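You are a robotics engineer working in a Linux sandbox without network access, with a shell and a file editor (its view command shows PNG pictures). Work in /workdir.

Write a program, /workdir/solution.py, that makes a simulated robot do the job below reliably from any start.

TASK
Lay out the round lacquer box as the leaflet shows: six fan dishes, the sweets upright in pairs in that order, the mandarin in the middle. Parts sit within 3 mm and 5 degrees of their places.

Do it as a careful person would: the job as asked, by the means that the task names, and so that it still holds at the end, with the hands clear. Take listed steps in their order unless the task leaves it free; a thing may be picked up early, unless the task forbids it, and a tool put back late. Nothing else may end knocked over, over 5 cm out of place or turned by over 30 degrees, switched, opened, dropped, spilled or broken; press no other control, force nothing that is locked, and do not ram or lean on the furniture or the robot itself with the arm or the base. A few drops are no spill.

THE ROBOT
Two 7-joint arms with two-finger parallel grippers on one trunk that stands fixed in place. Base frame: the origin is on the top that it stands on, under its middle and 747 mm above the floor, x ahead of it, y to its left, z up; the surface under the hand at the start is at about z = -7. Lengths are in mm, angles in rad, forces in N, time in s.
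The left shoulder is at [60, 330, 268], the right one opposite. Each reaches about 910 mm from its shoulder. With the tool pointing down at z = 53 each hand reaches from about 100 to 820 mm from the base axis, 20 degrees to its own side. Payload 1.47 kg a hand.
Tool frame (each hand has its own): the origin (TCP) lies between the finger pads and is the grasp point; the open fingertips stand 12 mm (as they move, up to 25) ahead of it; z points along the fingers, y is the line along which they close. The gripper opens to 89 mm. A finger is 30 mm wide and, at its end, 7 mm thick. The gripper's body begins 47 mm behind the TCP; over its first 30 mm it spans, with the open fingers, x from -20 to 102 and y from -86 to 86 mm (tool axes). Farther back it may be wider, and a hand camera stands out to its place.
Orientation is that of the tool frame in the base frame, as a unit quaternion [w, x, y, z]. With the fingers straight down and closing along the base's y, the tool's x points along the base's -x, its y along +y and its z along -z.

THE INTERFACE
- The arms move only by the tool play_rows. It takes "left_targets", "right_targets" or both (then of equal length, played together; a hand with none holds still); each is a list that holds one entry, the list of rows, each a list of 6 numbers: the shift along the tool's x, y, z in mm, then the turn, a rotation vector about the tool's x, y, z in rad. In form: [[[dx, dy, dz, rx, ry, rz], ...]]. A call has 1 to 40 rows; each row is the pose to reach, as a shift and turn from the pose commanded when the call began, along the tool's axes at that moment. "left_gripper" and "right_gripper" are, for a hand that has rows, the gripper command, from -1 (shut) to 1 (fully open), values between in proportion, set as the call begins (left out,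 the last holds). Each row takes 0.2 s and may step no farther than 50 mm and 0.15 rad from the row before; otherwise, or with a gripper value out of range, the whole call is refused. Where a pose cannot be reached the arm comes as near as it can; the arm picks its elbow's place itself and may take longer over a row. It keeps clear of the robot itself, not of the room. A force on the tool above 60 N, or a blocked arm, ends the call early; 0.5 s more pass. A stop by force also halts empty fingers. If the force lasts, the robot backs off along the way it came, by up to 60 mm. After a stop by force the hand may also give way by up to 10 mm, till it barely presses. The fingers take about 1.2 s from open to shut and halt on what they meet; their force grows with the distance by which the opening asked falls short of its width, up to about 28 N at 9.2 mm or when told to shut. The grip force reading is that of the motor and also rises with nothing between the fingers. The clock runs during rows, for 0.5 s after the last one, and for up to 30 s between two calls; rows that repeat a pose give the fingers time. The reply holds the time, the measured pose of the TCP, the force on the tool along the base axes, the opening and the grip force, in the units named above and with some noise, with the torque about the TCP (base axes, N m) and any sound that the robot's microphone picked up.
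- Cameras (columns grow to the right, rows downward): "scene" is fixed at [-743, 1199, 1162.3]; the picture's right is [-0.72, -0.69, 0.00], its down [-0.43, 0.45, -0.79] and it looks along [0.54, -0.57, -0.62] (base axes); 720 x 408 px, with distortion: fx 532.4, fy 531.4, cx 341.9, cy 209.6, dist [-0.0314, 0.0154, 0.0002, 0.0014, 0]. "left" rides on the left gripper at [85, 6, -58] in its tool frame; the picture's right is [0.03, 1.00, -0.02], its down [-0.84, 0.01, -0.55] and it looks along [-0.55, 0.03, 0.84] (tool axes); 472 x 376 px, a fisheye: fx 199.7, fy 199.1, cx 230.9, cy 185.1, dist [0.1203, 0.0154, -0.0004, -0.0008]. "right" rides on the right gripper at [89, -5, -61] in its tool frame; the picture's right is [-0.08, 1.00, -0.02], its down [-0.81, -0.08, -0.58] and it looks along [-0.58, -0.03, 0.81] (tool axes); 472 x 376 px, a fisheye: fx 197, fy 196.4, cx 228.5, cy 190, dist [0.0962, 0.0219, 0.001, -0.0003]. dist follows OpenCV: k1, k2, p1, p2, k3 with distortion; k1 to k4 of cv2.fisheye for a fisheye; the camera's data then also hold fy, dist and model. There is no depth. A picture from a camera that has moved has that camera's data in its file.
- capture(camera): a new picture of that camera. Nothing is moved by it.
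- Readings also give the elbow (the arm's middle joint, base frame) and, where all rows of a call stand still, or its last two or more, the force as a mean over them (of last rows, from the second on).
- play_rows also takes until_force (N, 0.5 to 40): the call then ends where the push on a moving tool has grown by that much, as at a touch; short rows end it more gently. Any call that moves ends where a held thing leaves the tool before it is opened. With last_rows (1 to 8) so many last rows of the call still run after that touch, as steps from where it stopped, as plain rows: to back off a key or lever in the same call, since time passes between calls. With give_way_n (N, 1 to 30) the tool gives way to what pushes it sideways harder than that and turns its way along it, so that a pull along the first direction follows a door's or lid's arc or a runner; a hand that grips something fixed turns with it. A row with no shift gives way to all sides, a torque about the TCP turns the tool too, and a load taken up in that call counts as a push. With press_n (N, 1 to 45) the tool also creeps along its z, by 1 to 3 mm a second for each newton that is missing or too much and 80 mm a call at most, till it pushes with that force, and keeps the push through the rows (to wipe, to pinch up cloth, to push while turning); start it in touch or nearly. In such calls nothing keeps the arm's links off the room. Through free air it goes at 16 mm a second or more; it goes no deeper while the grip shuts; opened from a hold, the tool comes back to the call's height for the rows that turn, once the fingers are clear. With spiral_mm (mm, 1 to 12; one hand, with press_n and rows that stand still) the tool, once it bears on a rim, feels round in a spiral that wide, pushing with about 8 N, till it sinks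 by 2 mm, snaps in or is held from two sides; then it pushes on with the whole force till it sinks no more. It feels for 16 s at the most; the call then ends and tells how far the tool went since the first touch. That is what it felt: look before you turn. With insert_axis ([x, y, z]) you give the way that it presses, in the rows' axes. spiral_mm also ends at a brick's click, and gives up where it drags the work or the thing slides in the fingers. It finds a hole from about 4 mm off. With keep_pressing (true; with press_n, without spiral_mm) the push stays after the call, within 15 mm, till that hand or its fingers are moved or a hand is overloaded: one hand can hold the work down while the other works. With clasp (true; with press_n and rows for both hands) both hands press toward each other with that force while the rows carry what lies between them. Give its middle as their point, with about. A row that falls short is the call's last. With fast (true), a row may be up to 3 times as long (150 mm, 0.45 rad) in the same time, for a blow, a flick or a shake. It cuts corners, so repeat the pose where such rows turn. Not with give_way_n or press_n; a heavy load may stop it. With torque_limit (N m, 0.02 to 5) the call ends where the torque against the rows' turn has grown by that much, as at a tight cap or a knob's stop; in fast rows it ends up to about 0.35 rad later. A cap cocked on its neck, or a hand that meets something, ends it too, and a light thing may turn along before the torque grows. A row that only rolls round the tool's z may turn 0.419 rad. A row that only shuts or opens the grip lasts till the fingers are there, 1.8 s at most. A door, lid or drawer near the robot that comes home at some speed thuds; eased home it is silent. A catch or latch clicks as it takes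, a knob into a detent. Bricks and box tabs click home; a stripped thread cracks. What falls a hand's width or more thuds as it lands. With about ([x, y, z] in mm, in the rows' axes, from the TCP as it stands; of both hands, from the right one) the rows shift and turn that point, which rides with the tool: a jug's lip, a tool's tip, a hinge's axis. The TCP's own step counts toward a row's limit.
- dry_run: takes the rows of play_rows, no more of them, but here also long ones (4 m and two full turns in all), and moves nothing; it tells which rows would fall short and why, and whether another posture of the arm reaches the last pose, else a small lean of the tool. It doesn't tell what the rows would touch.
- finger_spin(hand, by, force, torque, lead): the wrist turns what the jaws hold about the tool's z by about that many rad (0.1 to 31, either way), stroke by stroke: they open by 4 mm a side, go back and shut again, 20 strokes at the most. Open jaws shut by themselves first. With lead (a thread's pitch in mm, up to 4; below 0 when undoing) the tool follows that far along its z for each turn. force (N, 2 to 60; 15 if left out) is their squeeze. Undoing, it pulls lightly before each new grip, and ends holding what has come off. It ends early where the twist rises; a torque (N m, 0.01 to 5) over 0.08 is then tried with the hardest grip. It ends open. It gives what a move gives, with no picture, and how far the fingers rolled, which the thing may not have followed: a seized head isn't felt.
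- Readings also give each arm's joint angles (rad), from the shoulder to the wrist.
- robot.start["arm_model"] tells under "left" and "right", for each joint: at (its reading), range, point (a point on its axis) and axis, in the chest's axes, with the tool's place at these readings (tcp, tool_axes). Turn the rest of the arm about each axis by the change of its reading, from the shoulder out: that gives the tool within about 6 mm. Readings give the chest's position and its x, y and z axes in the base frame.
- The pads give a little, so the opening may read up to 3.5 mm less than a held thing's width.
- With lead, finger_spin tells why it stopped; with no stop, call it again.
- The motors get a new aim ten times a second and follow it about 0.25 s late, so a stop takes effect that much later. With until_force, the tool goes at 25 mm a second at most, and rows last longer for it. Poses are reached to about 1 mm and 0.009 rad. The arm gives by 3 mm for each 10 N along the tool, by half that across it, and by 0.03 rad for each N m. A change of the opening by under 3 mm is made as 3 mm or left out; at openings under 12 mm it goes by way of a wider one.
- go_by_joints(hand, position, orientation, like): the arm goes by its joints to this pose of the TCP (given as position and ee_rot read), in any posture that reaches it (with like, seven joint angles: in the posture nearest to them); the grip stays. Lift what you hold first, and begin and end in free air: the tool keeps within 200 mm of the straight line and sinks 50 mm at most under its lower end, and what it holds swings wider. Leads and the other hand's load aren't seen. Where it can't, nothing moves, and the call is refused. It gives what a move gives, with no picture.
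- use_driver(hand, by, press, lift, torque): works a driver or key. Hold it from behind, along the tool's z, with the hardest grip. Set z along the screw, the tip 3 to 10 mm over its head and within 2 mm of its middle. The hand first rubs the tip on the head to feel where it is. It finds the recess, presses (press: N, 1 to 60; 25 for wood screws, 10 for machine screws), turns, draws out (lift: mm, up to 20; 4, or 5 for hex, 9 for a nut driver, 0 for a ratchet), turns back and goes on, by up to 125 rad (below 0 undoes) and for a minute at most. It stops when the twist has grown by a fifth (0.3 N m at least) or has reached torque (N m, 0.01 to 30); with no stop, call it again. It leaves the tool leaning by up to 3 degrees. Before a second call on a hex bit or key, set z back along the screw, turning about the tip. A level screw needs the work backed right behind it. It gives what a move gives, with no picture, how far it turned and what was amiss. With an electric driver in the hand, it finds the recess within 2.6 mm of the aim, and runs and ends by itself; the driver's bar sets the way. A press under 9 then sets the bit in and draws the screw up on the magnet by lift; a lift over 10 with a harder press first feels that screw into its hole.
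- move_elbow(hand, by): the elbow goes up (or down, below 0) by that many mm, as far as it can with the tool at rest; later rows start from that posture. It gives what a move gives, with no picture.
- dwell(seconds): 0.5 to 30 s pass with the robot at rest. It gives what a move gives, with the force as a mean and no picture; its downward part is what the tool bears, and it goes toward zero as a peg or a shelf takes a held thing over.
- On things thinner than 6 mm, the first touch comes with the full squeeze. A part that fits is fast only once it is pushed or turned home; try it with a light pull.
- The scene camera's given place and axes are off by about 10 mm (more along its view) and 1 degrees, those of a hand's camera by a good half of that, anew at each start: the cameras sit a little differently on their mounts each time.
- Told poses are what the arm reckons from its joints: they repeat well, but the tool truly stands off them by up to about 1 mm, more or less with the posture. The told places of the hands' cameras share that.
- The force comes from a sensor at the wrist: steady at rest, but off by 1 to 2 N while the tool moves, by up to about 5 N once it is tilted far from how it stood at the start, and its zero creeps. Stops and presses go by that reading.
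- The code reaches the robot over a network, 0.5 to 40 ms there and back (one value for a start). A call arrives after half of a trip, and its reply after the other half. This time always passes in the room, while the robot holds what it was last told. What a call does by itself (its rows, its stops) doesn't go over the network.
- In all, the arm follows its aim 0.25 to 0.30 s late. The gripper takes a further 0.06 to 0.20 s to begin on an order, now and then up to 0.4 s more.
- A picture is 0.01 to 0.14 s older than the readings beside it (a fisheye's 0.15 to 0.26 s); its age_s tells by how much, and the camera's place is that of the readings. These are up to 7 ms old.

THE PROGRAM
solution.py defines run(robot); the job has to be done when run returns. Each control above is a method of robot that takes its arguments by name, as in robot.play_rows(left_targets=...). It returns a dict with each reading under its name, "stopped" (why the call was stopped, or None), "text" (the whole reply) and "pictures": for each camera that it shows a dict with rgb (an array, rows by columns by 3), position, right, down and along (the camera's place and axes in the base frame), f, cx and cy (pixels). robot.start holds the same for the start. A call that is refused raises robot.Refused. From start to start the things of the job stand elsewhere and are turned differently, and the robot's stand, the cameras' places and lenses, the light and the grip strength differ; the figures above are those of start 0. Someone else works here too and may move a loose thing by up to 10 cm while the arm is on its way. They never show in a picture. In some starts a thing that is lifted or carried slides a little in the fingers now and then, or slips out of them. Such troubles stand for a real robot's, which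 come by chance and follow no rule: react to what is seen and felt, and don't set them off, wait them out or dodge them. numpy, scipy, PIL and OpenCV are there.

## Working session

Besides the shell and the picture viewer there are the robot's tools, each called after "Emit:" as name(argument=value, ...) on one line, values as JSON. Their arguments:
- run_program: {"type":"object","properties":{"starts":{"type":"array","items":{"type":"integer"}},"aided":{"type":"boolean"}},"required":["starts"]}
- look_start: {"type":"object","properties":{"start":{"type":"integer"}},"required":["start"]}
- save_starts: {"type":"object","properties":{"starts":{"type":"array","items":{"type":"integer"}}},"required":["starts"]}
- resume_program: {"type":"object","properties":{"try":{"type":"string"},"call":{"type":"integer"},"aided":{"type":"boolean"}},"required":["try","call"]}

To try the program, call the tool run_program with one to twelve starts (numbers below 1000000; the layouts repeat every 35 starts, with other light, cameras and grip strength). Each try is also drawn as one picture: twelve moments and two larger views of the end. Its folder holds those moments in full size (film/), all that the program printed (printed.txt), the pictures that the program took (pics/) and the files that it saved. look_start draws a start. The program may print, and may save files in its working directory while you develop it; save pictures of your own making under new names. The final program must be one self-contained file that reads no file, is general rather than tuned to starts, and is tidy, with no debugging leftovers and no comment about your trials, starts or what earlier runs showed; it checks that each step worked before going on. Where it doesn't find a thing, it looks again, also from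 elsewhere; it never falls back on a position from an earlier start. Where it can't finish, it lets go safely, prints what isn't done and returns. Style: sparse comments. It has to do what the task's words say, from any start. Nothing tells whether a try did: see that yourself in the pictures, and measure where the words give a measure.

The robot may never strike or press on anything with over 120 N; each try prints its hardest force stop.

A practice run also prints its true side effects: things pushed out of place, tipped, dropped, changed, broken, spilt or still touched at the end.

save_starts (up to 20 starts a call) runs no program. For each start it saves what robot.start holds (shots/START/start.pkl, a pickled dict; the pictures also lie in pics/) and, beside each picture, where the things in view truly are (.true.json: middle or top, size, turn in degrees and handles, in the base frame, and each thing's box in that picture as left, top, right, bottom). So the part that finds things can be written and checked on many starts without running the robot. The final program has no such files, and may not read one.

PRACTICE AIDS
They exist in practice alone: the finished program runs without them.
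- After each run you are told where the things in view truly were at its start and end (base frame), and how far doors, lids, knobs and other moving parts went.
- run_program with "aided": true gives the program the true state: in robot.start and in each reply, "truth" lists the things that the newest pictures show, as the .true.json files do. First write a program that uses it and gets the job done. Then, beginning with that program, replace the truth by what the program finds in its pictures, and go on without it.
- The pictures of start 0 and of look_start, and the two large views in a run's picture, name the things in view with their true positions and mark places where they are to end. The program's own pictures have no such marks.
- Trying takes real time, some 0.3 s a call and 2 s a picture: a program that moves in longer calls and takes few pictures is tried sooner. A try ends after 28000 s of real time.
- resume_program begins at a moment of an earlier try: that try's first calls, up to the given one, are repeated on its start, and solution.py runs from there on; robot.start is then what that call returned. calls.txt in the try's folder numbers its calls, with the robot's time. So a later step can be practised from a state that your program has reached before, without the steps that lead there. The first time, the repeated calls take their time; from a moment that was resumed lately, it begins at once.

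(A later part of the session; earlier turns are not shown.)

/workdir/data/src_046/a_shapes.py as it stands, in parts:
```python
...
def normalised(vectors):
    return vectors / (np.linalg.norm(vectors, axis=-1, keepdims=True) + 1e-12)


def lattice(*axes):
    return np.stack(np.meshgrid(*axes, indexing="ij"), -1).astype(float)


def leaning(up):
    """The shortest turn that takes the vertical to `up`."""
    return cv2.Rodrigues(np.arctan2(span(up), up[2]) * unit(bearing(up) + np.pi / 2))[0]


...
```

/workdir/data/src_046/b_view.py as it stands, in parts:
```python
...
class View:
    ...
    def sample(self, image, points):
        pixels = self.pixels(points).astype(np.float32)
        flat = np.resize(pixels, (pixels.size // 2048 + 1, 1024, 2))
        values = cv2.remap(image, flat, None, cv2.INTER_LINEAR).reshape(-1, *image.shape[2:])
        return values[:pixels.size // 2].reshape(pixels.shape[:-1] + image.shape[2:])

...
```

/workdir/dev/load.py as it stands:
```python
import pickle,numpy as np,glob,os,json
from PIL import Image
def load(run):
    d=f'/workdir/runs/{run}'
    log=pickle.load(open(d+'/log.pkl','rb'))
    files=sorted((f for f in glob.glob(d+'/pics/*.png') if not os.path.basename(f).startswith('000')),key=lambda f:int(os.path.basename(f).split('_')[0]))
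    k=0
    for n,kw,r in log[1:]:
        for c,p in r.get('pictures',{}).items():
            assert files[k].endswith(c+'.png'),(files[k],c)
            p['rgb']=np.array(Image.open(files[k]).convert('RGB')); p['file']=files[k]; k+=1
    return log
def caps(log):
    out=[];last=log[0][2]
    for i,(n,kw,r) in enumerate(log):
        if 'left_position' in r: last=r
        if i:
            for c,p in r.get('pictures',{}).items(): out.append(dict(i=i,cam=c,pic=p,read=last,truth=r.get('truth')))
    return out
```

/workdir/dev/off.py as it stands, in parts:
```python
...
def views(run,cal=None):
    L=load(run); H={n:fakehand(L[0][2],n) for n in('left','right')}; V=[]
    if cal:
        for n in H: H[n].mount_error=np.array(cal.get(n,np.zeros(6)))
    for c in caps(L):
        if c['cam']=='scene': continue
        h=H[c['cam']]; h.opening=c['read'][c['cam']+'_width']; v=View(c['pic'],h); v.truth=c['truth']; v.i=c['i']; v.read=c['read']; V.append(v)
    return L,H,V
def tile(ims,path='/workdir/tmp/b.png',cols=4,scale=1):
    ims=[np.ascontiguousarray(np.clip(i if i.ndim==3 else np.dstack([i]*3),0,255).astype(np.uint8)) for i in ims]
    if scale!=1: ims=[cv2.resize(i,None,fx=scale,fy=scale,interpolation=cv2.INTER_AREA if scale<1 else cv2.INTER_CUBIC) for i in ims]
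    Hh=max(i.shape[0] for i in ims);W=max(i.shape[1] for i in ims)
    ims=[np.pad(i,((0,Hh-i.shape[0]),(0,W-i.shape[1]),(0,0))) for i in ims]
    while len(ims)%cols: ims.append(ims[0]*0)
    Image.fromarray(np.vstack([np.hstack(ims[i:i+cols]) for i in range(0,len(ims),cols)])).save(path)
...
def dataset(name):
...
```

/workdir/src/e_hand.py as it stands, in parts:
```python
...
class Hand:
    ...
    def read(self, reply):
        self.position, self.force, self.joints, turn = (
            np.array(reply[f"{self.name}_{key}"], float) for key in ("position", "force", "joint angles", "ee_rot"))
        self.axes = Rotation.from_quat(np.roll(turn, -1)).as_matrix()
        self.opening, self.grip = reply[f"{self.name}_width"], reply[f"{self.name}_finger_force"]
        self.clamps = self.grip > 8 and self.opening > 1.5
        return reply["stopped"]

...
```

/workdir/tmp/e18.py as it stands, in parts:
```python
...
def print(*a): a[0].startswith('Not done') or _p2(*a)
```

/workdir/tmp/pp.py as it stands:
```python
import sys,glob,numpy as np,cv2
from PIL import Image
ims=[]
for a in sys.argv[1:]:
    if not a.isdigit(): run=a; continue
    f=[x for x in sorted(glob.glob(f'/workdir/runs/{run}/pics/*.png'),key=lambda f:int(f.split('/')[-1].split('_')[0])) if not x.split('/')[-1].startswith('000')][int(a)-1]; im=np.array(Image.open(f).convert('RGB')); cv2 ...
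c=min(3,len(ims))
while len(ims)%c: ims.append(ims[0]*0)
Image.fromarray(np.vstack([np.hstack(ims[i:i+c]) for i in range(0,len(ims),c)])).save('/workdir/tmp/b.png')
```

View /workdir/runs/048_start244/film.png

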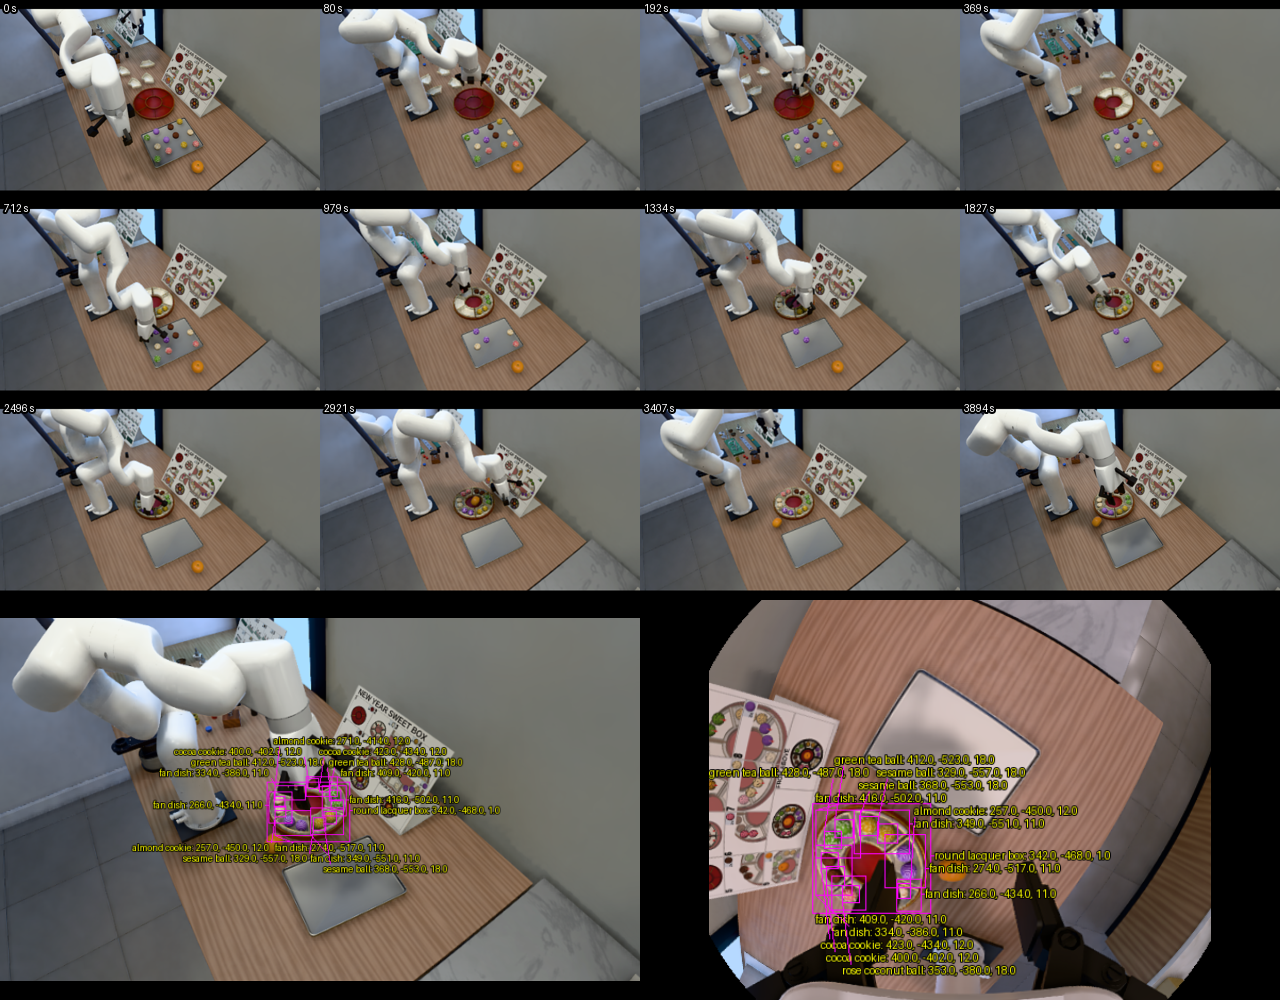

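```bash
cd /workdir && cat > tmp/n1.py <<'E'
exec(open('/workdir/dev/off.py').read())
D=dataset('048_start244'); ims=[]
C=[e for e in D.confirm if e.was.kind=='mandarin']
print([(e.n,e.was.at[:2].round().tolist(),e.ok) for e in C])
def crop(v,c,r=42):
    A=leaning(normalised(v.position-c)); g=c+lattice(np.arange(-r,r,.4),np.arange(-r,r,.4),[0])[:,:,0]@A.T; return v.sample(v.rgb,g)
for e in [e for e in C if e.n in (381,496)]+C[-1:]:
    ims+=[crop(v,e.was.middle) for v in e.v]
    ims.append(crop(D.views[377],np.array([310.8,-925.6,25])))
tile(ims,cols=6)
E
python tmp/n1.py;  f=runs/048_start244/notes.txt; grep -E "manda" $f | tail -n +42 | grep -E "track|MISS|PRINT" | cut -c1-90 | tr '\n' ';' | cut -c1-2200
```

```text
[(381, [348.0, -482.0], False), (390, [334.0, -584.0], False), (412, [360.0, -479.0], False), (417, [533.0, -486.0], False), (422, [537.0, -621.0], False), (431, [348.0, -482.0], False), (452, [343.0, -487.0], False), (457, [537.0, -622.0], False), (462, [529.0, -485.0], False), (469, [342.0, -580.0], False), (476, [349.0, -483.0], False), (496, [185.0, -556.0], True), (505, [185.0, -557.0], True), (516, [185.0, -557.0], True), (525, [184.0, -558.0], True), (534, [184.0, -557.0], True), (545, [185.0, -557.0], True), (554, [185.0, -557.0], True), (563, [184.0, -557.0], True), (572, [185.0, -558.0], True), (583, [187.0, -551.0], True), (594, [185.0, -549.0], True), (605, [186.0, -549.0], True), (614, [186.0, -549.0], True), (625, [186.0, -549.0], True)]
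2123/p493  track manda True 0.64 1.20 0.53 ;2165/p501  track manda False 0.56   ;2168/p502  track manda False 0.47   ;2168/p502 PRINT Trying again: the mandarin is not where it was;2198/p510  track manda True 0.58 0.57 1.12 ;2220/p512  track manda False 0.78  0.12 ;2223/p513  track manda False 0.68  0.09 ;2223/p513  MISS manda () False [-0.2  0.2] ;2223/p513 PRINT Trying again: the mandarin has not arrived;2256/p521  track manda False 0.56   ;2259/p522  track manda False 0.56   ;2259/p522 PRINT Trying again: the mandarin is not where it was;2291/p530  track manda False 0.57   ;2294/p531  track manda False 0.54   ;2294/p531 PRINT Trying again: the mandarin is not where it was;2322/p539  track manda True 0.60 0.56 1.11 ;2343/p541  track manda False 0.72  0.08 ;2346/p542  track manda False 0.60  0.06 ;2346/p542  MISS manda () False [-0.  -0.2] ;2346/p542 PRINT Trying again: the mandarin has not arrived;2374/p550  track manda False 0.50   ;2377/p551  track manda False 0.57   ;2377/p551 PRINT Trying again: the mandarin is not where it was;2413/p559  track manda False 0.57   ;2416/p560  track manda False 0.58   ;2416/p560 PRINT Trying again: the mandarin is not where it was;2444/p568  track manda False 0.51   ;2447/p569  track manda False 0.56   ;2447/p569 PRINT Trying again: the mandarin is not where it was;2480/p577  track manda True 0.58 0.53 1.09 ;2504/p579  track manda False 0.50   ;2507/p580  track manda False 0.57   ;2507/p580  MISS manda () False [-0.  0.] ;2507/p580 PRINT Trying again: the mandarin has not arrived;2538/p588  track manda True 0.58 0.55 1.11 ;2561/p590  track manda False 0.50   ;2564/p591  track manda False 0.45   ;2564/p591  MISS manda () False [-0.1  0.2] ;2564/p591 PRINT Trying again: the mandarin has not arrived;2595/p599  track manda True 0.58 0.53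 1.09 ;2617/p601  track manda False 0.72  0.06 ;2620/p602  track manda False 0.73  0.08 ;2620/p602  MISS manda () False [ 0.1 -0. ] ;2620/p602 PRINT Trying again: the mandarin has not arrived;2648/p610  track manda False 0.57   ;2651/p611  track manda False 0.54   ;2651/p611 PRINT Trying again: the mandarin is not where it was;2679/p619  track manda True 0.58 0.57 1.06 ;2702/p621  track manda Fal
```

View /workdir/tmp/b.png

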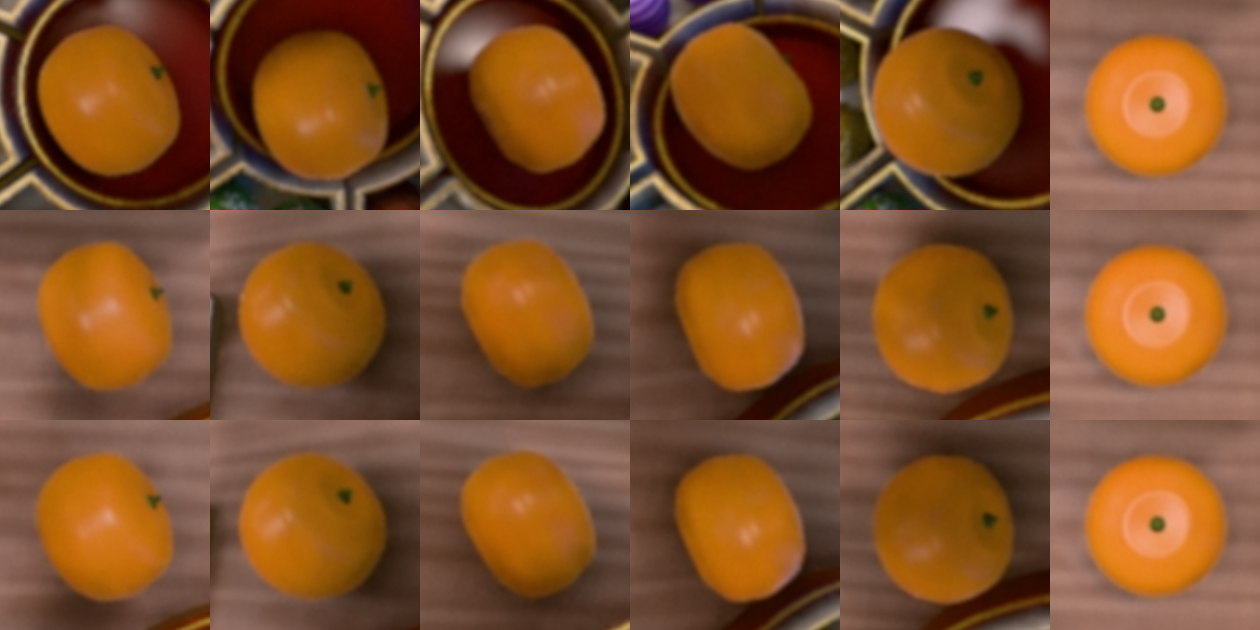

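```bash
cd /workdir && f=runs/048_start229/notes.txt; grep -E "PLAN|ROLL|PUSH|TURN|PRINT|CONFIRM" $f | sed -E 's/\[ +/[/g; s/ +/ /g; s/Trying again: //; s/; the commanded.*//' | cut -c1-118 | awk 'NR<=95'
```

```text
59/p19 PRINT the box has been moved
182/p59 PLAN dish left 0.35 [357.5 342.5 34.3 4.6 0. ] (1,) [369.2 101.7 41.8 4.5 0. ] [0. 1. -34.3] 71.50
208/p62 PLAN dish left 0.36 [298.9 466.8 34.3 1.5 0. ] (3,) [341. 232.4 40.9 3.2 0. ] [0. -1. -34.3] 71.50
231/p65 PLAN dish left 0.54 [399.1 545.1 34.3 4.3 0. ] (0,) [294.8 85.7 40.9 3.6 0. ] [0. 1. -34.3] 71.50
258/p68 PLAN dish left 1.28 [268.9 342.5 36.8 5.1 0.2] (4,) [269. 219.5 43.1 1.2 0.2] [-3.4 1. -36.8] 71.50
284/p71 PLAN dish left 3.77 [156.4 428. 34.9 2.2 -0.5] None [289.5 446.1 34.9 2.1 -0.5] [5.7 1. -34.9] 71.50
314/p73 PLAN dish left 0.29 [284.4 448.7 34.3 2.1 0. ] (5,) [244.8 144.6 40. 2.6 0. ] [0. 1. -34.3] 71.50
339/p76 PLAN dish right 6.66 [68.8 166.2 36.7 2.4 0.2] None [149.4 76.5 36.7 2.8 0.2] [6.7 -34.6 -36.7] 18.74
368/p78 PLAN dish left 2.58 [116.2 87. 34.3 4.5 0. ] (2,) [394.6 176.6 40.8 2.2 0. ] [0. -1. -34.3] 71.50
393/p81 PLAN sesam right 1.03 [204.4 -159.1 37.9 1.4 0. ] (0, 1) [303.5 83.3 44. 1.9 0. ] [-8. 0. -34.] 42.42
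425/p84 PUSH sesam right 0.06 [306.2 64.1 47.5 1.8 0. ] (0, 1) [304.9 59.7 47.5 1.8 0. ] [0. -21.2 -37.2] 66.30
438/p86 PLAN sesam right 1.12 [176.9 -108.2 37.9 2.1 0. ] (0, -1) [285.5 89.4 44.6 1.7 0. ] [8. 0. -34.] 42.42
469/p89 PUSH sesam right 0.39 [272.2 98. 52.7 1. 0. ] (0, -1) [268.9 95.8 52.7 1. 0. ] [-8. -4. -42.4] 31.87
486/p91 PLAN green right 0.90 [279.4 -167.8 37.9 2.5 0. ] (1, -1) [363.3 96. 44.9 2.8 0. ] [8. 0. -34.] 42.42
516/p94 PUSH green right 0.08 [378.2 72.6 40.6 3.2 0. ] (1, -1) [382.4 69.4 40.6 3.2 0. ] [0. -32.4 -29.9] 88.70
529/p96 PLAN green right 1.76 [306.9 -176.8 37.9 3. 0. ] (1, 1) [375.9 109.2 45.1 3. 0. ] [-8. 0. -34.] 42.42
563/p99 PUSH green right 0.10 [382.6 114.4 53.6 3.4 0. ] (1, 1) [387.4 112.5 53.6 3.4 0. ] [0. -4. -42.4] 31.87
579/p101 PLAN cocoa right 2.54 [325.8 -107.9 36.9 4. 0. ] (2, -1) [394.9 166.9 44.8 3.8 0. ] [8. 0. -32.9] 44.31
609/p104 PUSH cocoa right 0.45 [392.5 167.1 52.6 4. 0.2] (2, -1) [396.2 168. 52.6 4. 0.2] [9.7 0. -41.3] 13.00
623/p106 PLAN cocoa right 2.84 [317.4 -234.4 38.4 1.7 0.3] (2, 1) [389. 192.7 46.9 0.9 0.3] [-0. 0. -34.5] 44.31
659/p109 PUSH cocoa right 0.46 [393.9 185.3 53.1 1.2 0.2] (2, 1) [396.9 185.5 53.1 1.2 0.2] [9.7 0. -41.3] 13.00
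674/p111 PLAN rose right 1.24 [274.3 -211.5 37.9 1.2 0. ] (3, -1) [351.4 230. 45.1 1.6 0. ] [-8. 0. -34.] 42.42
703/p114 PUSH rose right 0.22 [361.3 229.2 53.7 1. 0. ] (3, -1) [364.3 231. 53.7 1. 0. ] [0. 4. -42.4] 31.87
719/p116 PLAN rose right 1.37 [404.3 -218.9 37.9 2.8 0. ] (3, 1) [334.8 235.9 45.1 1.8 0. ] [8. 0. -34.] 42.42
751/p119 PUSH rose right 0.06 [326.5 239.2 53. 2.3 0. ] (3, 1) [325.1 243.9 53. 2.3 0. ] [0. 4. -42.4] 31.87
767/p121 PLAN almon right 1.86 [252.8 -118. 36.9 1.9 0. ] (4, -1) [274.9 223.6 45.2 2.6 0. ] [-8. 0. -32.9] 44.31
797/p124 PUSH almon right 0.75 [278.6 234.4 52.6 4.1 0.2] (4, -1) [275.4 239.1 52.6 4.1 0.2] [9.7 0. -41.3] 13.00
811/p126 PLAN almon right 3.30 [177.6 -225.6 38.4 5.4 0.3] (4, 1) [256.1 206.8 46.6 2.8 0.3] [-0. 0. -34.5] 44.31
868/p136 CONFIRM almon False [338.8 215.6 11.3] None lean116 s0.40 20.33 true None
885/p141 CONFIRM almon False [421.1 182.4 6.9] None lean103 s0.39 20.33 true None
901/p146 CONFIRM almon False [217.4 183.8 4.3] None lean77 s0.36 20.33 true None
923/p153 CONFIRM almon False [158.7 -90. 4.3] None lean116 s0.36 19.27 true None
949/p158 CONFIRM almon False [127.3 -370.5 -0.6] None lean154 s0.33 19.27 true None
968/p163 CONFIRM almon False [135.6 -301. 44.6] None lean90 s0.34 19.27 true None
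990/p170 CONFIRM almon False [406.5 -128.8 0.5] None lean52 s0.37 7.15 true None
1006/p175 CONFIRM almon False [402.7 -81.7 0.4] None lean52 s0.33 7.15 true None
1022/p180 CONFIRM almon False [165.4 -91.8 3.1] None lean142 s0.31 7.15 true None
1072/p199 CONFIRM almon False [254.4 219.2 0.4] None lean116 s0.37 11.21 true (0, array([2.6, -13.2, 11.6]))
1088/p204 CONFIRM almon False [354.7 118.4 10.3] None lean90 s0.45 11.21 true None
1104/p209 CONFIRM almon False [303.7 104.1 11.1] None lean39 s0.36 11.21 true None
1105/p209 PUSH almon right 0.47 [282.5 226. 51.7 0.7 0.2] (4, -1) [283.6 222.3 51.7 0.7 0.2] [9.7 0. -41.3] 13.00
1135/p217 CONFIRM almon False [158.8 -88.2 0.1] None lean39 s0.41 16.68 true None
1151/p222 CONFIRM almon False [405.4 -131.5 1.1] None lean129 s0.42 16.68 true None
1167/p227 CONFIRM almon False [404.2 -82.5 0.3] None lean129 s0.44 16.68 true None
1189/p234 CONFIRM almon False [216.7 179.5 2.2] None lean65 s0.37 18.34 true None
1208/p239 CONFIRM almon False [350.8 256.3 4. ] None lean129 s0.28 18.34 true None
1227/p244 CONFIRM almon False [415.8 181.6 15.4] None lean65 s0.40 18.34 true None
1272/p262 CONFIRM almon False [298.2 106. 10. ] None lean116 s0.42 2.24 true None
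1290/p267 CONFIRM almon False [251.5 222.3 1.6] None lean116 s0.40 2.24 true (0, array([5.5, -16.3, 10.4]))
1306/p272 CONFIRM almon False [375.5 173.5 8.5] None lean65 s0.46 2.24 true None
1307/p272 PUSH almon right 0.46 [282.7 228.3 52.1 0.7 0.2] (4, -1) [284.8 222. 52.1 0.7 0.2] [9.7 0. -41.3] 13.00
1315/p274 PRINT the almond cookie is not where it was
1338/p281 CONFIRM almon False [256. 206.5 16.6] None lean39 s0.38 112.42 true (0, array([1. , -0.5, -4.6]))
1354/p286 CONFIRM almon False [415.2 182.3 12.1] None lean90 s0.46 112.42 true None
1370/p291 CONFIRM almon True [280.1 231.2 11.4] (4, -1) lean0 s0.44 2.38 true None
1395/p298 CONFIRM almon False [404.1 -81.2 -0.5] None lean129 s0.47 15.73 true None
1411/p303 CONFIRM almon False [346.9 -197. 34.7] None lean154 s0.19 15.73 true None
1430/p308 CONFIRM almon False [409.2 -241.9 0.7] None lean39 s0.31 15.73 true None
1455/p315 CONFIRM almon False [348.1 241.4 37.7] None lean77 s0.24 1.53 true None
1474/p320 CONFIRM almon False [256.1 207. 18.9] None lean142 s0.41 1.53 true (0, array([0.9, -1. , -6.9]))
1490/p325 CONFIRM almon False [282.2 157.6 -6.7] None lean129 s0.48 1.53 true None
1539/p343 CONFIRM almon False [255.1 206.4 22.9] None lean129 s0.35 7.60 true (0, array([1.9, -0.4, -10.9]))
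1556/p348 CONFIRM almon False [404.2 -82. 20. ] None lean116 s0.32 7.60 true None
1572/p353 CONFIRM almon False [376.6 173.3 9.1] None lean65 s0.48 7.60 true None
1573/p353 PUSH almon right 0.53 [272.8 229.6 52.6 5.9 0.2] (4, -1) [274.7 224. 52.6 5.9 0.2] [9.7 0. -41.3] 13.00
1607/p361 CONFIRM almon False [379.9 -172. -2.4] None lean39 s0.30 17.41 true None
1623/p366 CONFIRM almon False [403.5 -81.7 -0.7] None lean52 s0.39 17.41 true None
1639/p371 CONFIRM almon False [407.3 -129.3 -3.8] None lean39 s0.38 17.41 true None
1661/p378 CONFIRM almon False [221.8 177.4 21.2] None lean52 s0.30 20.90 true None
1677/p383 CONFIRM almon False [285.7 155.3 21.4] None lean142 s0.37 20.90 true None
1693/p388 CONFIRM almon False [416.1 180.7 13.2] None lean90 s0.43 20.90 true None
1741/p406 CONFIRM almon False [251.8 219.4 -1.6] None lean103 s0.37 2.49 true (0, array([5.2, -13.4, 13.6]))
1757/p411 CONFIRM almon False [338.2 215.7 11.1] None lean142 s0.42 2.49 true None
1773/p416 CONFIRM almon False [301. 105.5 19.5] None lean129 s0.35 2.49 true None
1774/p416 PUSH almon right 1.01 [280.9 231.7 52.4 0.7 0.3] (4, -1) [282.6 226.5 52.4 0.7 0.3] [5.5 0. -42.4] 13.00
1802/p424 CONFIRM almon False [349.7 -194.7 -1.8] None lean90 s0.24 3.55 true None
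1818/p429 CONFIRM almon False [403.4 -82. 0.3] None lean129 s0.44 3.55 true None
1834/p434 CONFIRM almon False [159.9 -89. 3.6] None lean129 s0.34 3.55 true None
1856/p441 CONFIRM almon False [220.1 177.1 17. ] None lean142 s0.33 18.96 true None
1872/p446 CONFIRM almon False [282.1 156.9 -6.3] None lean129 s0.52 18.96 true None
1888/p451 CONFIRM almon False [415.3 181.8 11.4] None lean90 s0.43 18.96 true None
1940/p470 CONFIRM almon False [255.3 206.1 21.3] None lean129 s0.35 1.54 true (0, array([1.7, -0.1, -9.3]))
1956/p475 CONFIRM almon False [416.1 183.7 11.2] None lean77 s0.42 1.54 true None
1972/p480 CONFIRM almon True [404.4 -80.6 11.4] None lean51 s0.45 1.50 true None
1976/p480 ROLL almon left 0.00 [405. -72.6 41.9 5.5 0. ] None [344.2 -104. 32.8 4.1 0.8] [8. 0. -30.5] 44.31
1980/p480 PRINT the arm fell short
1987/p480 ROLL almon right 0.00 [404.6 -78.9 42.2 4. -0.2] None [324.1 -188. 28.3 5.8 0.6] [1.8 0. -30.8] 44.31
2071/p488 CONFIRM almon False [410.9 -245.7 -0.7] None lean90 s0.31 33.09 true None
2087/p493 CONFIRM almon False [407.5 -132.4 -0.8] None lean129 s0.40 33.09 true None
2103/p498 CONFIRM almon False [405. -82.5 0.5] None lean129 s0.41 33.09 true None
2125/p505 CONFIRM almon False [378.1 -170.1 -0.1] None lean52 s0.27 13.40 true None
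2141/p510 CONFIRM almon False [164.4 -86.5 2.6] None lean142 s0.42 13.40 true None
2157/p515 CONFIRM almon False [406.3 -131.4 0.5] None lean129 s0.40 13.40 true None
2179/p522 CONFIRM almon False [219.3 179.5 16. ] None lean65 s0.31 15.75 true None
2195/p527 CONFIRM almon False [282.8 157.5 -7.7] None lean26 s0.45 15.75 true None
```

```bash
cd /workdir && f=runs/048_start229/notes.txt; head -32 $f | cut -c1-170; awk -F/ '$1>=393 && $1<=437' $f | cut -c1-130; awk -F/ '$1>=811 && $1<=870' $f | cut -c1-170
```

```text
49/p18 mount left [  0.9   1.4 -10.6] [-0.1 -0.4 -0.6] E[0.3 0.2 3.6] 0.4deg s0.9390 0.92 table -5.00
49/p18 mount left [ 1.  -0.1 -9.9] [-0.3 -0.4 -0.7] E[0.3 0.2 2.1] 0.4deg s0.9414 0.92 table -5.00
54/p18  lower 0.23 [-0.3 -0.2 -0.5] None
56/p18  lower 22.93 [-0.5 -0.1 -0.1] stopped in row 4 (left hand): 
57/p18 mount left [  0.2   7.5 -13.5] [ 0.7 -0.3 -0.6] E[ 0.4  0.2 11. ] 0.4deg s0.9230 0.93 table 4.98
59/p19  box False 0.10 E[-25.6 -50.8  11. ] 0.4deg
59/p19 PRINT Trying again: the box has been moved
105/p37 mount left [ 1.9  0.  -9. ] [-0.2 -0.6 -0.4] E[0.5 0.1 1. ] 0.2deg s0.9419 0.90 table 4.98
105/p37 mount left [ 2.  -0.9 -8.8] [-0.3 -0.6 -0.4] E[ 0.5  0.2 -0. ] 0.2deg s0.9447 0.90 table 4.98
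110/p37  lower 0.66 [0.2 0.  0.1] None
112/p37  lower 14.56 [ 0.3 -0.2 -0.5] stopped in row 4 (left hand): 
113/p37 mount left [ 1.9 -0.4 -8.9] [-0.2 -0.6 -0.4] E[0.5 0.2 0.6] 0.2deg s0.9432 0.90 table -5.45
115/p38  box True 0.94 E[0.4 0.  0.7] 0.2deg
136/p44 mount right [ 5.3 -2.6 -7.5] [-0.   0.3 -0.2] E[0.2 0.1 1. ] -0.4deg s0.9450 0.94 table -5.00
136/p44 mount right [ 5.3 -3.5 -7.1] [-0.2  0.3 -0.2] E[0.2 0.  0. ] -0.4deg s0.9475 0.92 table -5.00
141/p44  lower -0.51 [ 0.2 -0.3  0.1] None
143/p44  lower 14.19 [ 0.3 -0.3  0.2] stopped in row 5 (right hand):
144/p44 mount right [ 5.3 -3.4 -7.2] [-0.2  0.3 -0.2] E[0.2 0.  0.2] -0.3deg s0.9472 0.92 table -5.77
146/p45  box True 0.94 E[0.2 0.1 0.2] -0.4deg
174/p57 detect dish (array([318.2, 159.1,  -0.1]), 650) unseen ssggccrraattm ['d1.12E[ 0.4 -0.2  0.6] -0.1deg', 'd1.02E[-0.1 -0.4  0.6] 0.1deg', 'd1.02E[ 0.4 -1.9  0.6] -
174/p57 detect mandarin (array([318.2, 159.1,  -0.1]), 650) unseen ssggccrraatt ['m1.00[  82.5 -208.8    0. ]']
174/p57  track manda True 1.00 0.83 0.50 
180/p59 detect sesame ball (array([ 287.3, -166.1,    0. ]), 170) unseen  ['c1.00E[ 0.  -0.6  0.2]', 'c1.00E[0.5 0.2 0.2]', 's1.00E[0.3 0.5 0.2]', 't1.00[ 405.5 -155.6   
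182/p59 PLAN dish left 0.35 [357.5 342.5  34.3   4.6   0. ] (1,) [369.2 101.7  41.8   4.5   0. ] [  0.    1.  -34.3] 71.50
186/p60  track dish True 0.92   E[-0.7 -0.8  0.6] 0.8deg
188/p60  lower -0.04 [ 0.2 -0.3 -0.3] None
190/p60  grip 47.50 58.00 26.00
193/p61  box True 0.87 E[-0.7 -0.6  0.1] 0.3deg
194/p61  held (array([ 0.4, -0.4, -0.3]), 0)
195/p61  lower 0.17 [ 0.2  0.2 -0.1] None
197/p61  lower 2.77 [-0.2  0.2  0.4] stopped in row 4 (left hand): 
199/p61  grip 65.50 66.00 0.10
393/p81 PLAN sesam right 1.03 [ 204.4 -159.1   37.9    1.4    0. ] (0, 1) [303.5  83.3  44.    1.9   0. ] [ -8.   0. -34.] 42.42
397/p82  track green True 1.00 1.18 0.53 E[0.4 0.2 0.2]
397/p82  track sesam True 1.00 1.06 0.67 E[0.3 0.6 0.2]
399/p82  lower 0.24 [ 0.1 -0.6  0.8] None
402/p82  grip 26.82 27.20 0.70
407/p82  PINCH 0.00 [0.7, 0.3, 0.7, 0.6, 0.0, 0.4]
410/p83  box True 0.60 E[ 0.9  1.4 -0. ] -0.6deg
411/p83  held (array([-0.6, -0.4, -0.3]), 0)
412/p83  lower 0.09 [ 0.2 -0.3  0.4] None
414/p83  lower 2.59 [ 0.4 -0.1  0.6] stopped in row 5 (right hand):
419/p83  grip 29.92 30.00 0.00
424/p84  box True 0.90 E[ 0.6  0.8 -0.9] -0.7deg
424/p84  track dish True 0.99   E[-0.  -0.3 -1.3] 0.3deg
424/p84  track dish True 0.98   E[-0.1 -0.5 -1.3] 0.6deg
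424/p84  track sesam True 0.85 1.21 0.48 E[ 0.7 -0.5 -1.5]
424/p84  MISS sesam (0, 1) True [-2.5  0.5] E[ 0.7 -0.5 -1.5]
425/p84 PUSH sesam right 0.06 [306.2  64.1  47.5   1.8   0. ] (0, 1) [304.9  59.7  47.5   1.8   0. ] [  0.  -21.2 -37.2] 66.30
429/p85  box True 0.91 E[ 0.7  0.8 -0.7] -0.7deg
429/p85  track dish True 1.00   E[ 0.1 -0.2 -1.1] 0.3deg
429/p85  track dish True 1.00   E[-0.  -0.5 -1.1] 0.6deg
429/p85  track sesam True 0.91 1.49 0.42 E[ 0.8 -0.4 -1.3]
429/p85  MISS sesam (0, 1) True [-2.5  0.6] E[ 0.8 -0.4 -1.3]
431/p85  lower -0.07 [ 0.3 -0.1  1.1] None
437/p86  box True 0.87 E[ 0.9  0.7 -0.4] -0.6deg
437/p86  track dish True 1.00   E[ 0.3 -0.7 -0.9] 0.2deg
437/p86  track dish True 0.99   E[ 0.1 -0.3 -0.9] 0.7deg
437/p86  track sesam True 0.86 1.42 0.47 E[ 1.  -1.3 -1.1]
437/p86  MISS sesam (0, 1) True [ 1.1 -0.2] E[ 1.  -1.3 -1.1]
811/p126 PLAN almon right 3.30 [ 177.6 -225.6   38.4    5.4    0.3] (4, 1) [256.1 206.8  46.6   2.8   0.3] [ -0.    0.  -34.5] 44.31
815/p127  track almon True 1.00 2.33 0.17 E[-0.6 -0.4  0.2]
817/p127  lower 0.43 [-0.4 -0.5  0.6] None
820/p127  grip 28.71 29.60 0.70
825/p127  PINCH 0.00 [0.7, 1.1, 1.1, 0.8, 0.7, 0.7]
828/p128  box True 0.93 E[ 0.4 -0.4 -0.2] -0.7deg
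829/p128  held (array([-0.1,  0.1, -0.3]), 0)
830/p128  lower 0.03 [ 0.3 -0.5  0.3] None
832/p128  lower 1.03 [0.3 0.  0.5] stopped in row 4 (right hand):
840/p128  grip 31.81 32.00 0.10
845/p129  box True 0.92 E[ 0.  -0.3 -0.2] -0.9deg
845/p129  track dish True 1.00   E[-0.1 -0.2 -0.6] -0.7deg
845/p129  track dish True 0.93   E[ 0.3 -0.  -0.6] -0.2deg
845/p129  track almon True 0.85 3.44 0.29 
845/p129  track almon True 0.90 3.59 0.27 E[-0.5  0.4 -0.8]
845/p129  MISS almon (4, 1) True [-2.8 -1. ] E[-0.5  0.4 -0.8]
853/p131  box True 0.60 E[-0.4  0.2 -0.2] -0.8deg
853/p131  track dish True 0.95   E[-0.3 -0.9 -0.6] -0.1deg
853/p131  track dish True 0.98   E[ 0.3 -0.6 -0.6] 0.7deg
853/p131  track dish True 0.95   E[ 0.1  0.4 -0.6] -0.6deg
853/p131  track dish True 1.00   E[-0.1 -0.8 -0.6] 0.2deg
853/p131  track dish True 0.92   E[-0.4  0.2 -0.6] -0.7deg
853/p131  track dish True 0.87   E[-0.2  0.4 -0.6] -0.1deg
853/p131  track cocoa True 0.91 0.88 0.82 E[ 0.3 -0.  -0.8]
853/p131  track cocoa True 0.98 1.11 0.82 E[-0.1 -0.5 -0.8]
853/p131  track sesam True 0.69 1.36 0.37 E[ 1.  -1.  -0.8]
853/p131  track sesam True 0.76 1.29 0.25 E[-2.3 -0.2 -0.8]
853/p131  track green True 0.76 1.26 0.36 E[ 1.3 -1.  -0.8]
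853/p131  track green True 0.87 1.05 0.32 E[-0.4 -1.7 -0.8]
853/p131  track rose  True 1.00 0.88 0.43 E[ 0.7  0.7 -0.8]
853/p131  track rose  True 1.00 0.94 0.39 E[ 0.2  1.6 -0.8]
853/p131  track almon True 0.70 1.76 0.26 
853/p131 GUESS almon [319.  159.7  -0.4] ['[339.  214.8  11.4]0.56', '[417.9 181.5  11.4]0.48', '[220.7 176.9  11.4]0.67', '[373.3 170.4  11.4]0.69']
868/p136 CONFIRM almon False [338.8 215.6  11.3] None lean116 s0.40 20.33 true None
```

```bash
cd /workdir && python tmp/pp.py 048_start229 83 130 277 278 279 280
```

```text
(no output)
```

View /workdir/tmp/b.png

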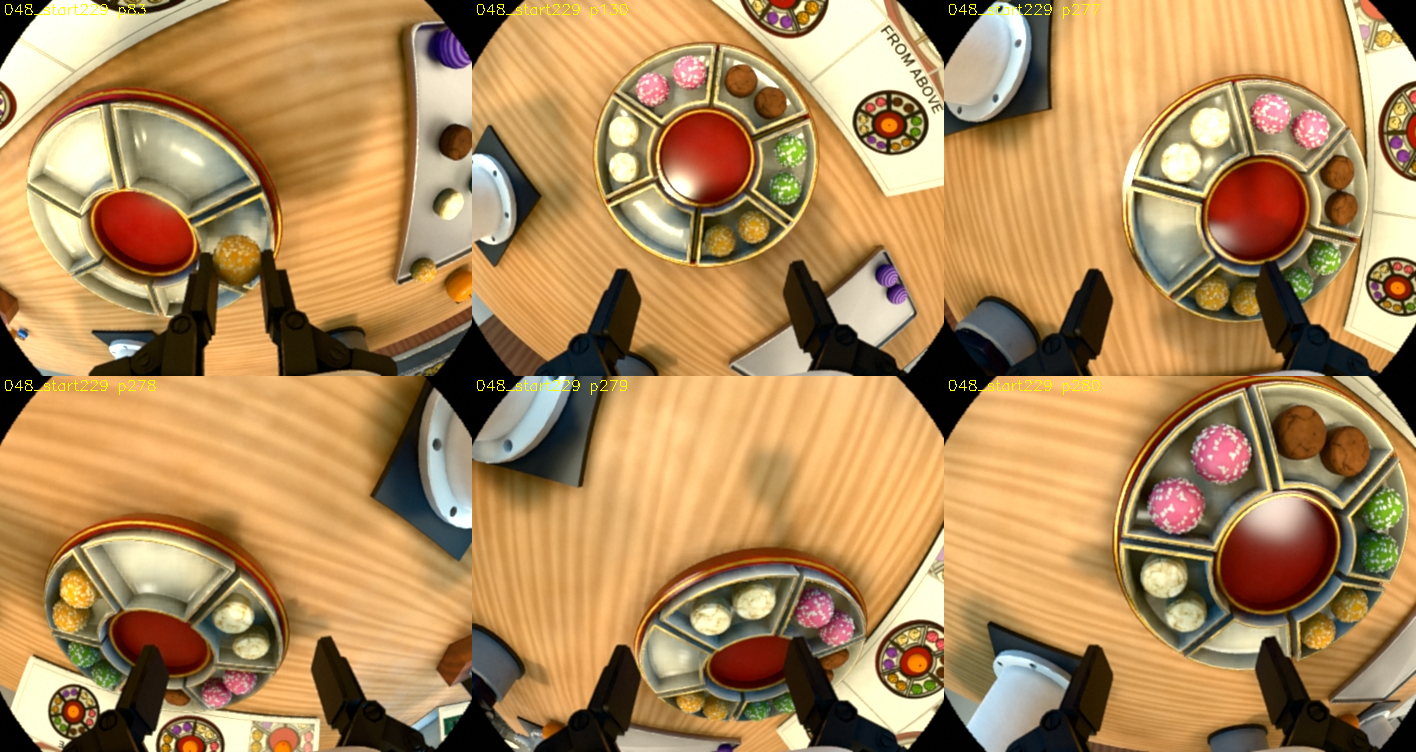

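```bash
cd /workdir && ls && wc -l src/*.py && cat mk && ls runs | tail -15
```

```text
data
dev
mk
nt
pics
runs
sb
shots
solution.py
src
start0
tmp
   299 src/a_shapes.py
    88 src/b_view.py
   271 src/c_fit.py
   268 src/d_find.py
   207 src/e_hand.py
   183 src/f_scene.py
   406 src/g_plan.py
   556 src/h_job.py
  2278 total
#!/bin/bash
cd /workdir; if [ "$1" = final ]; then cat src/*.py > solution.py; else cat src/*.py dev/rec.py $1 > solution.py; fi; python -c "import solution" && wc -l solution.py
046_start205
046_start208
047_start205
048_start213
048_start214
048_start215
048_start221
048_start225
048_start226
048_start229
048_start234
048_start237
048_start239
048_start240
048_start244
```

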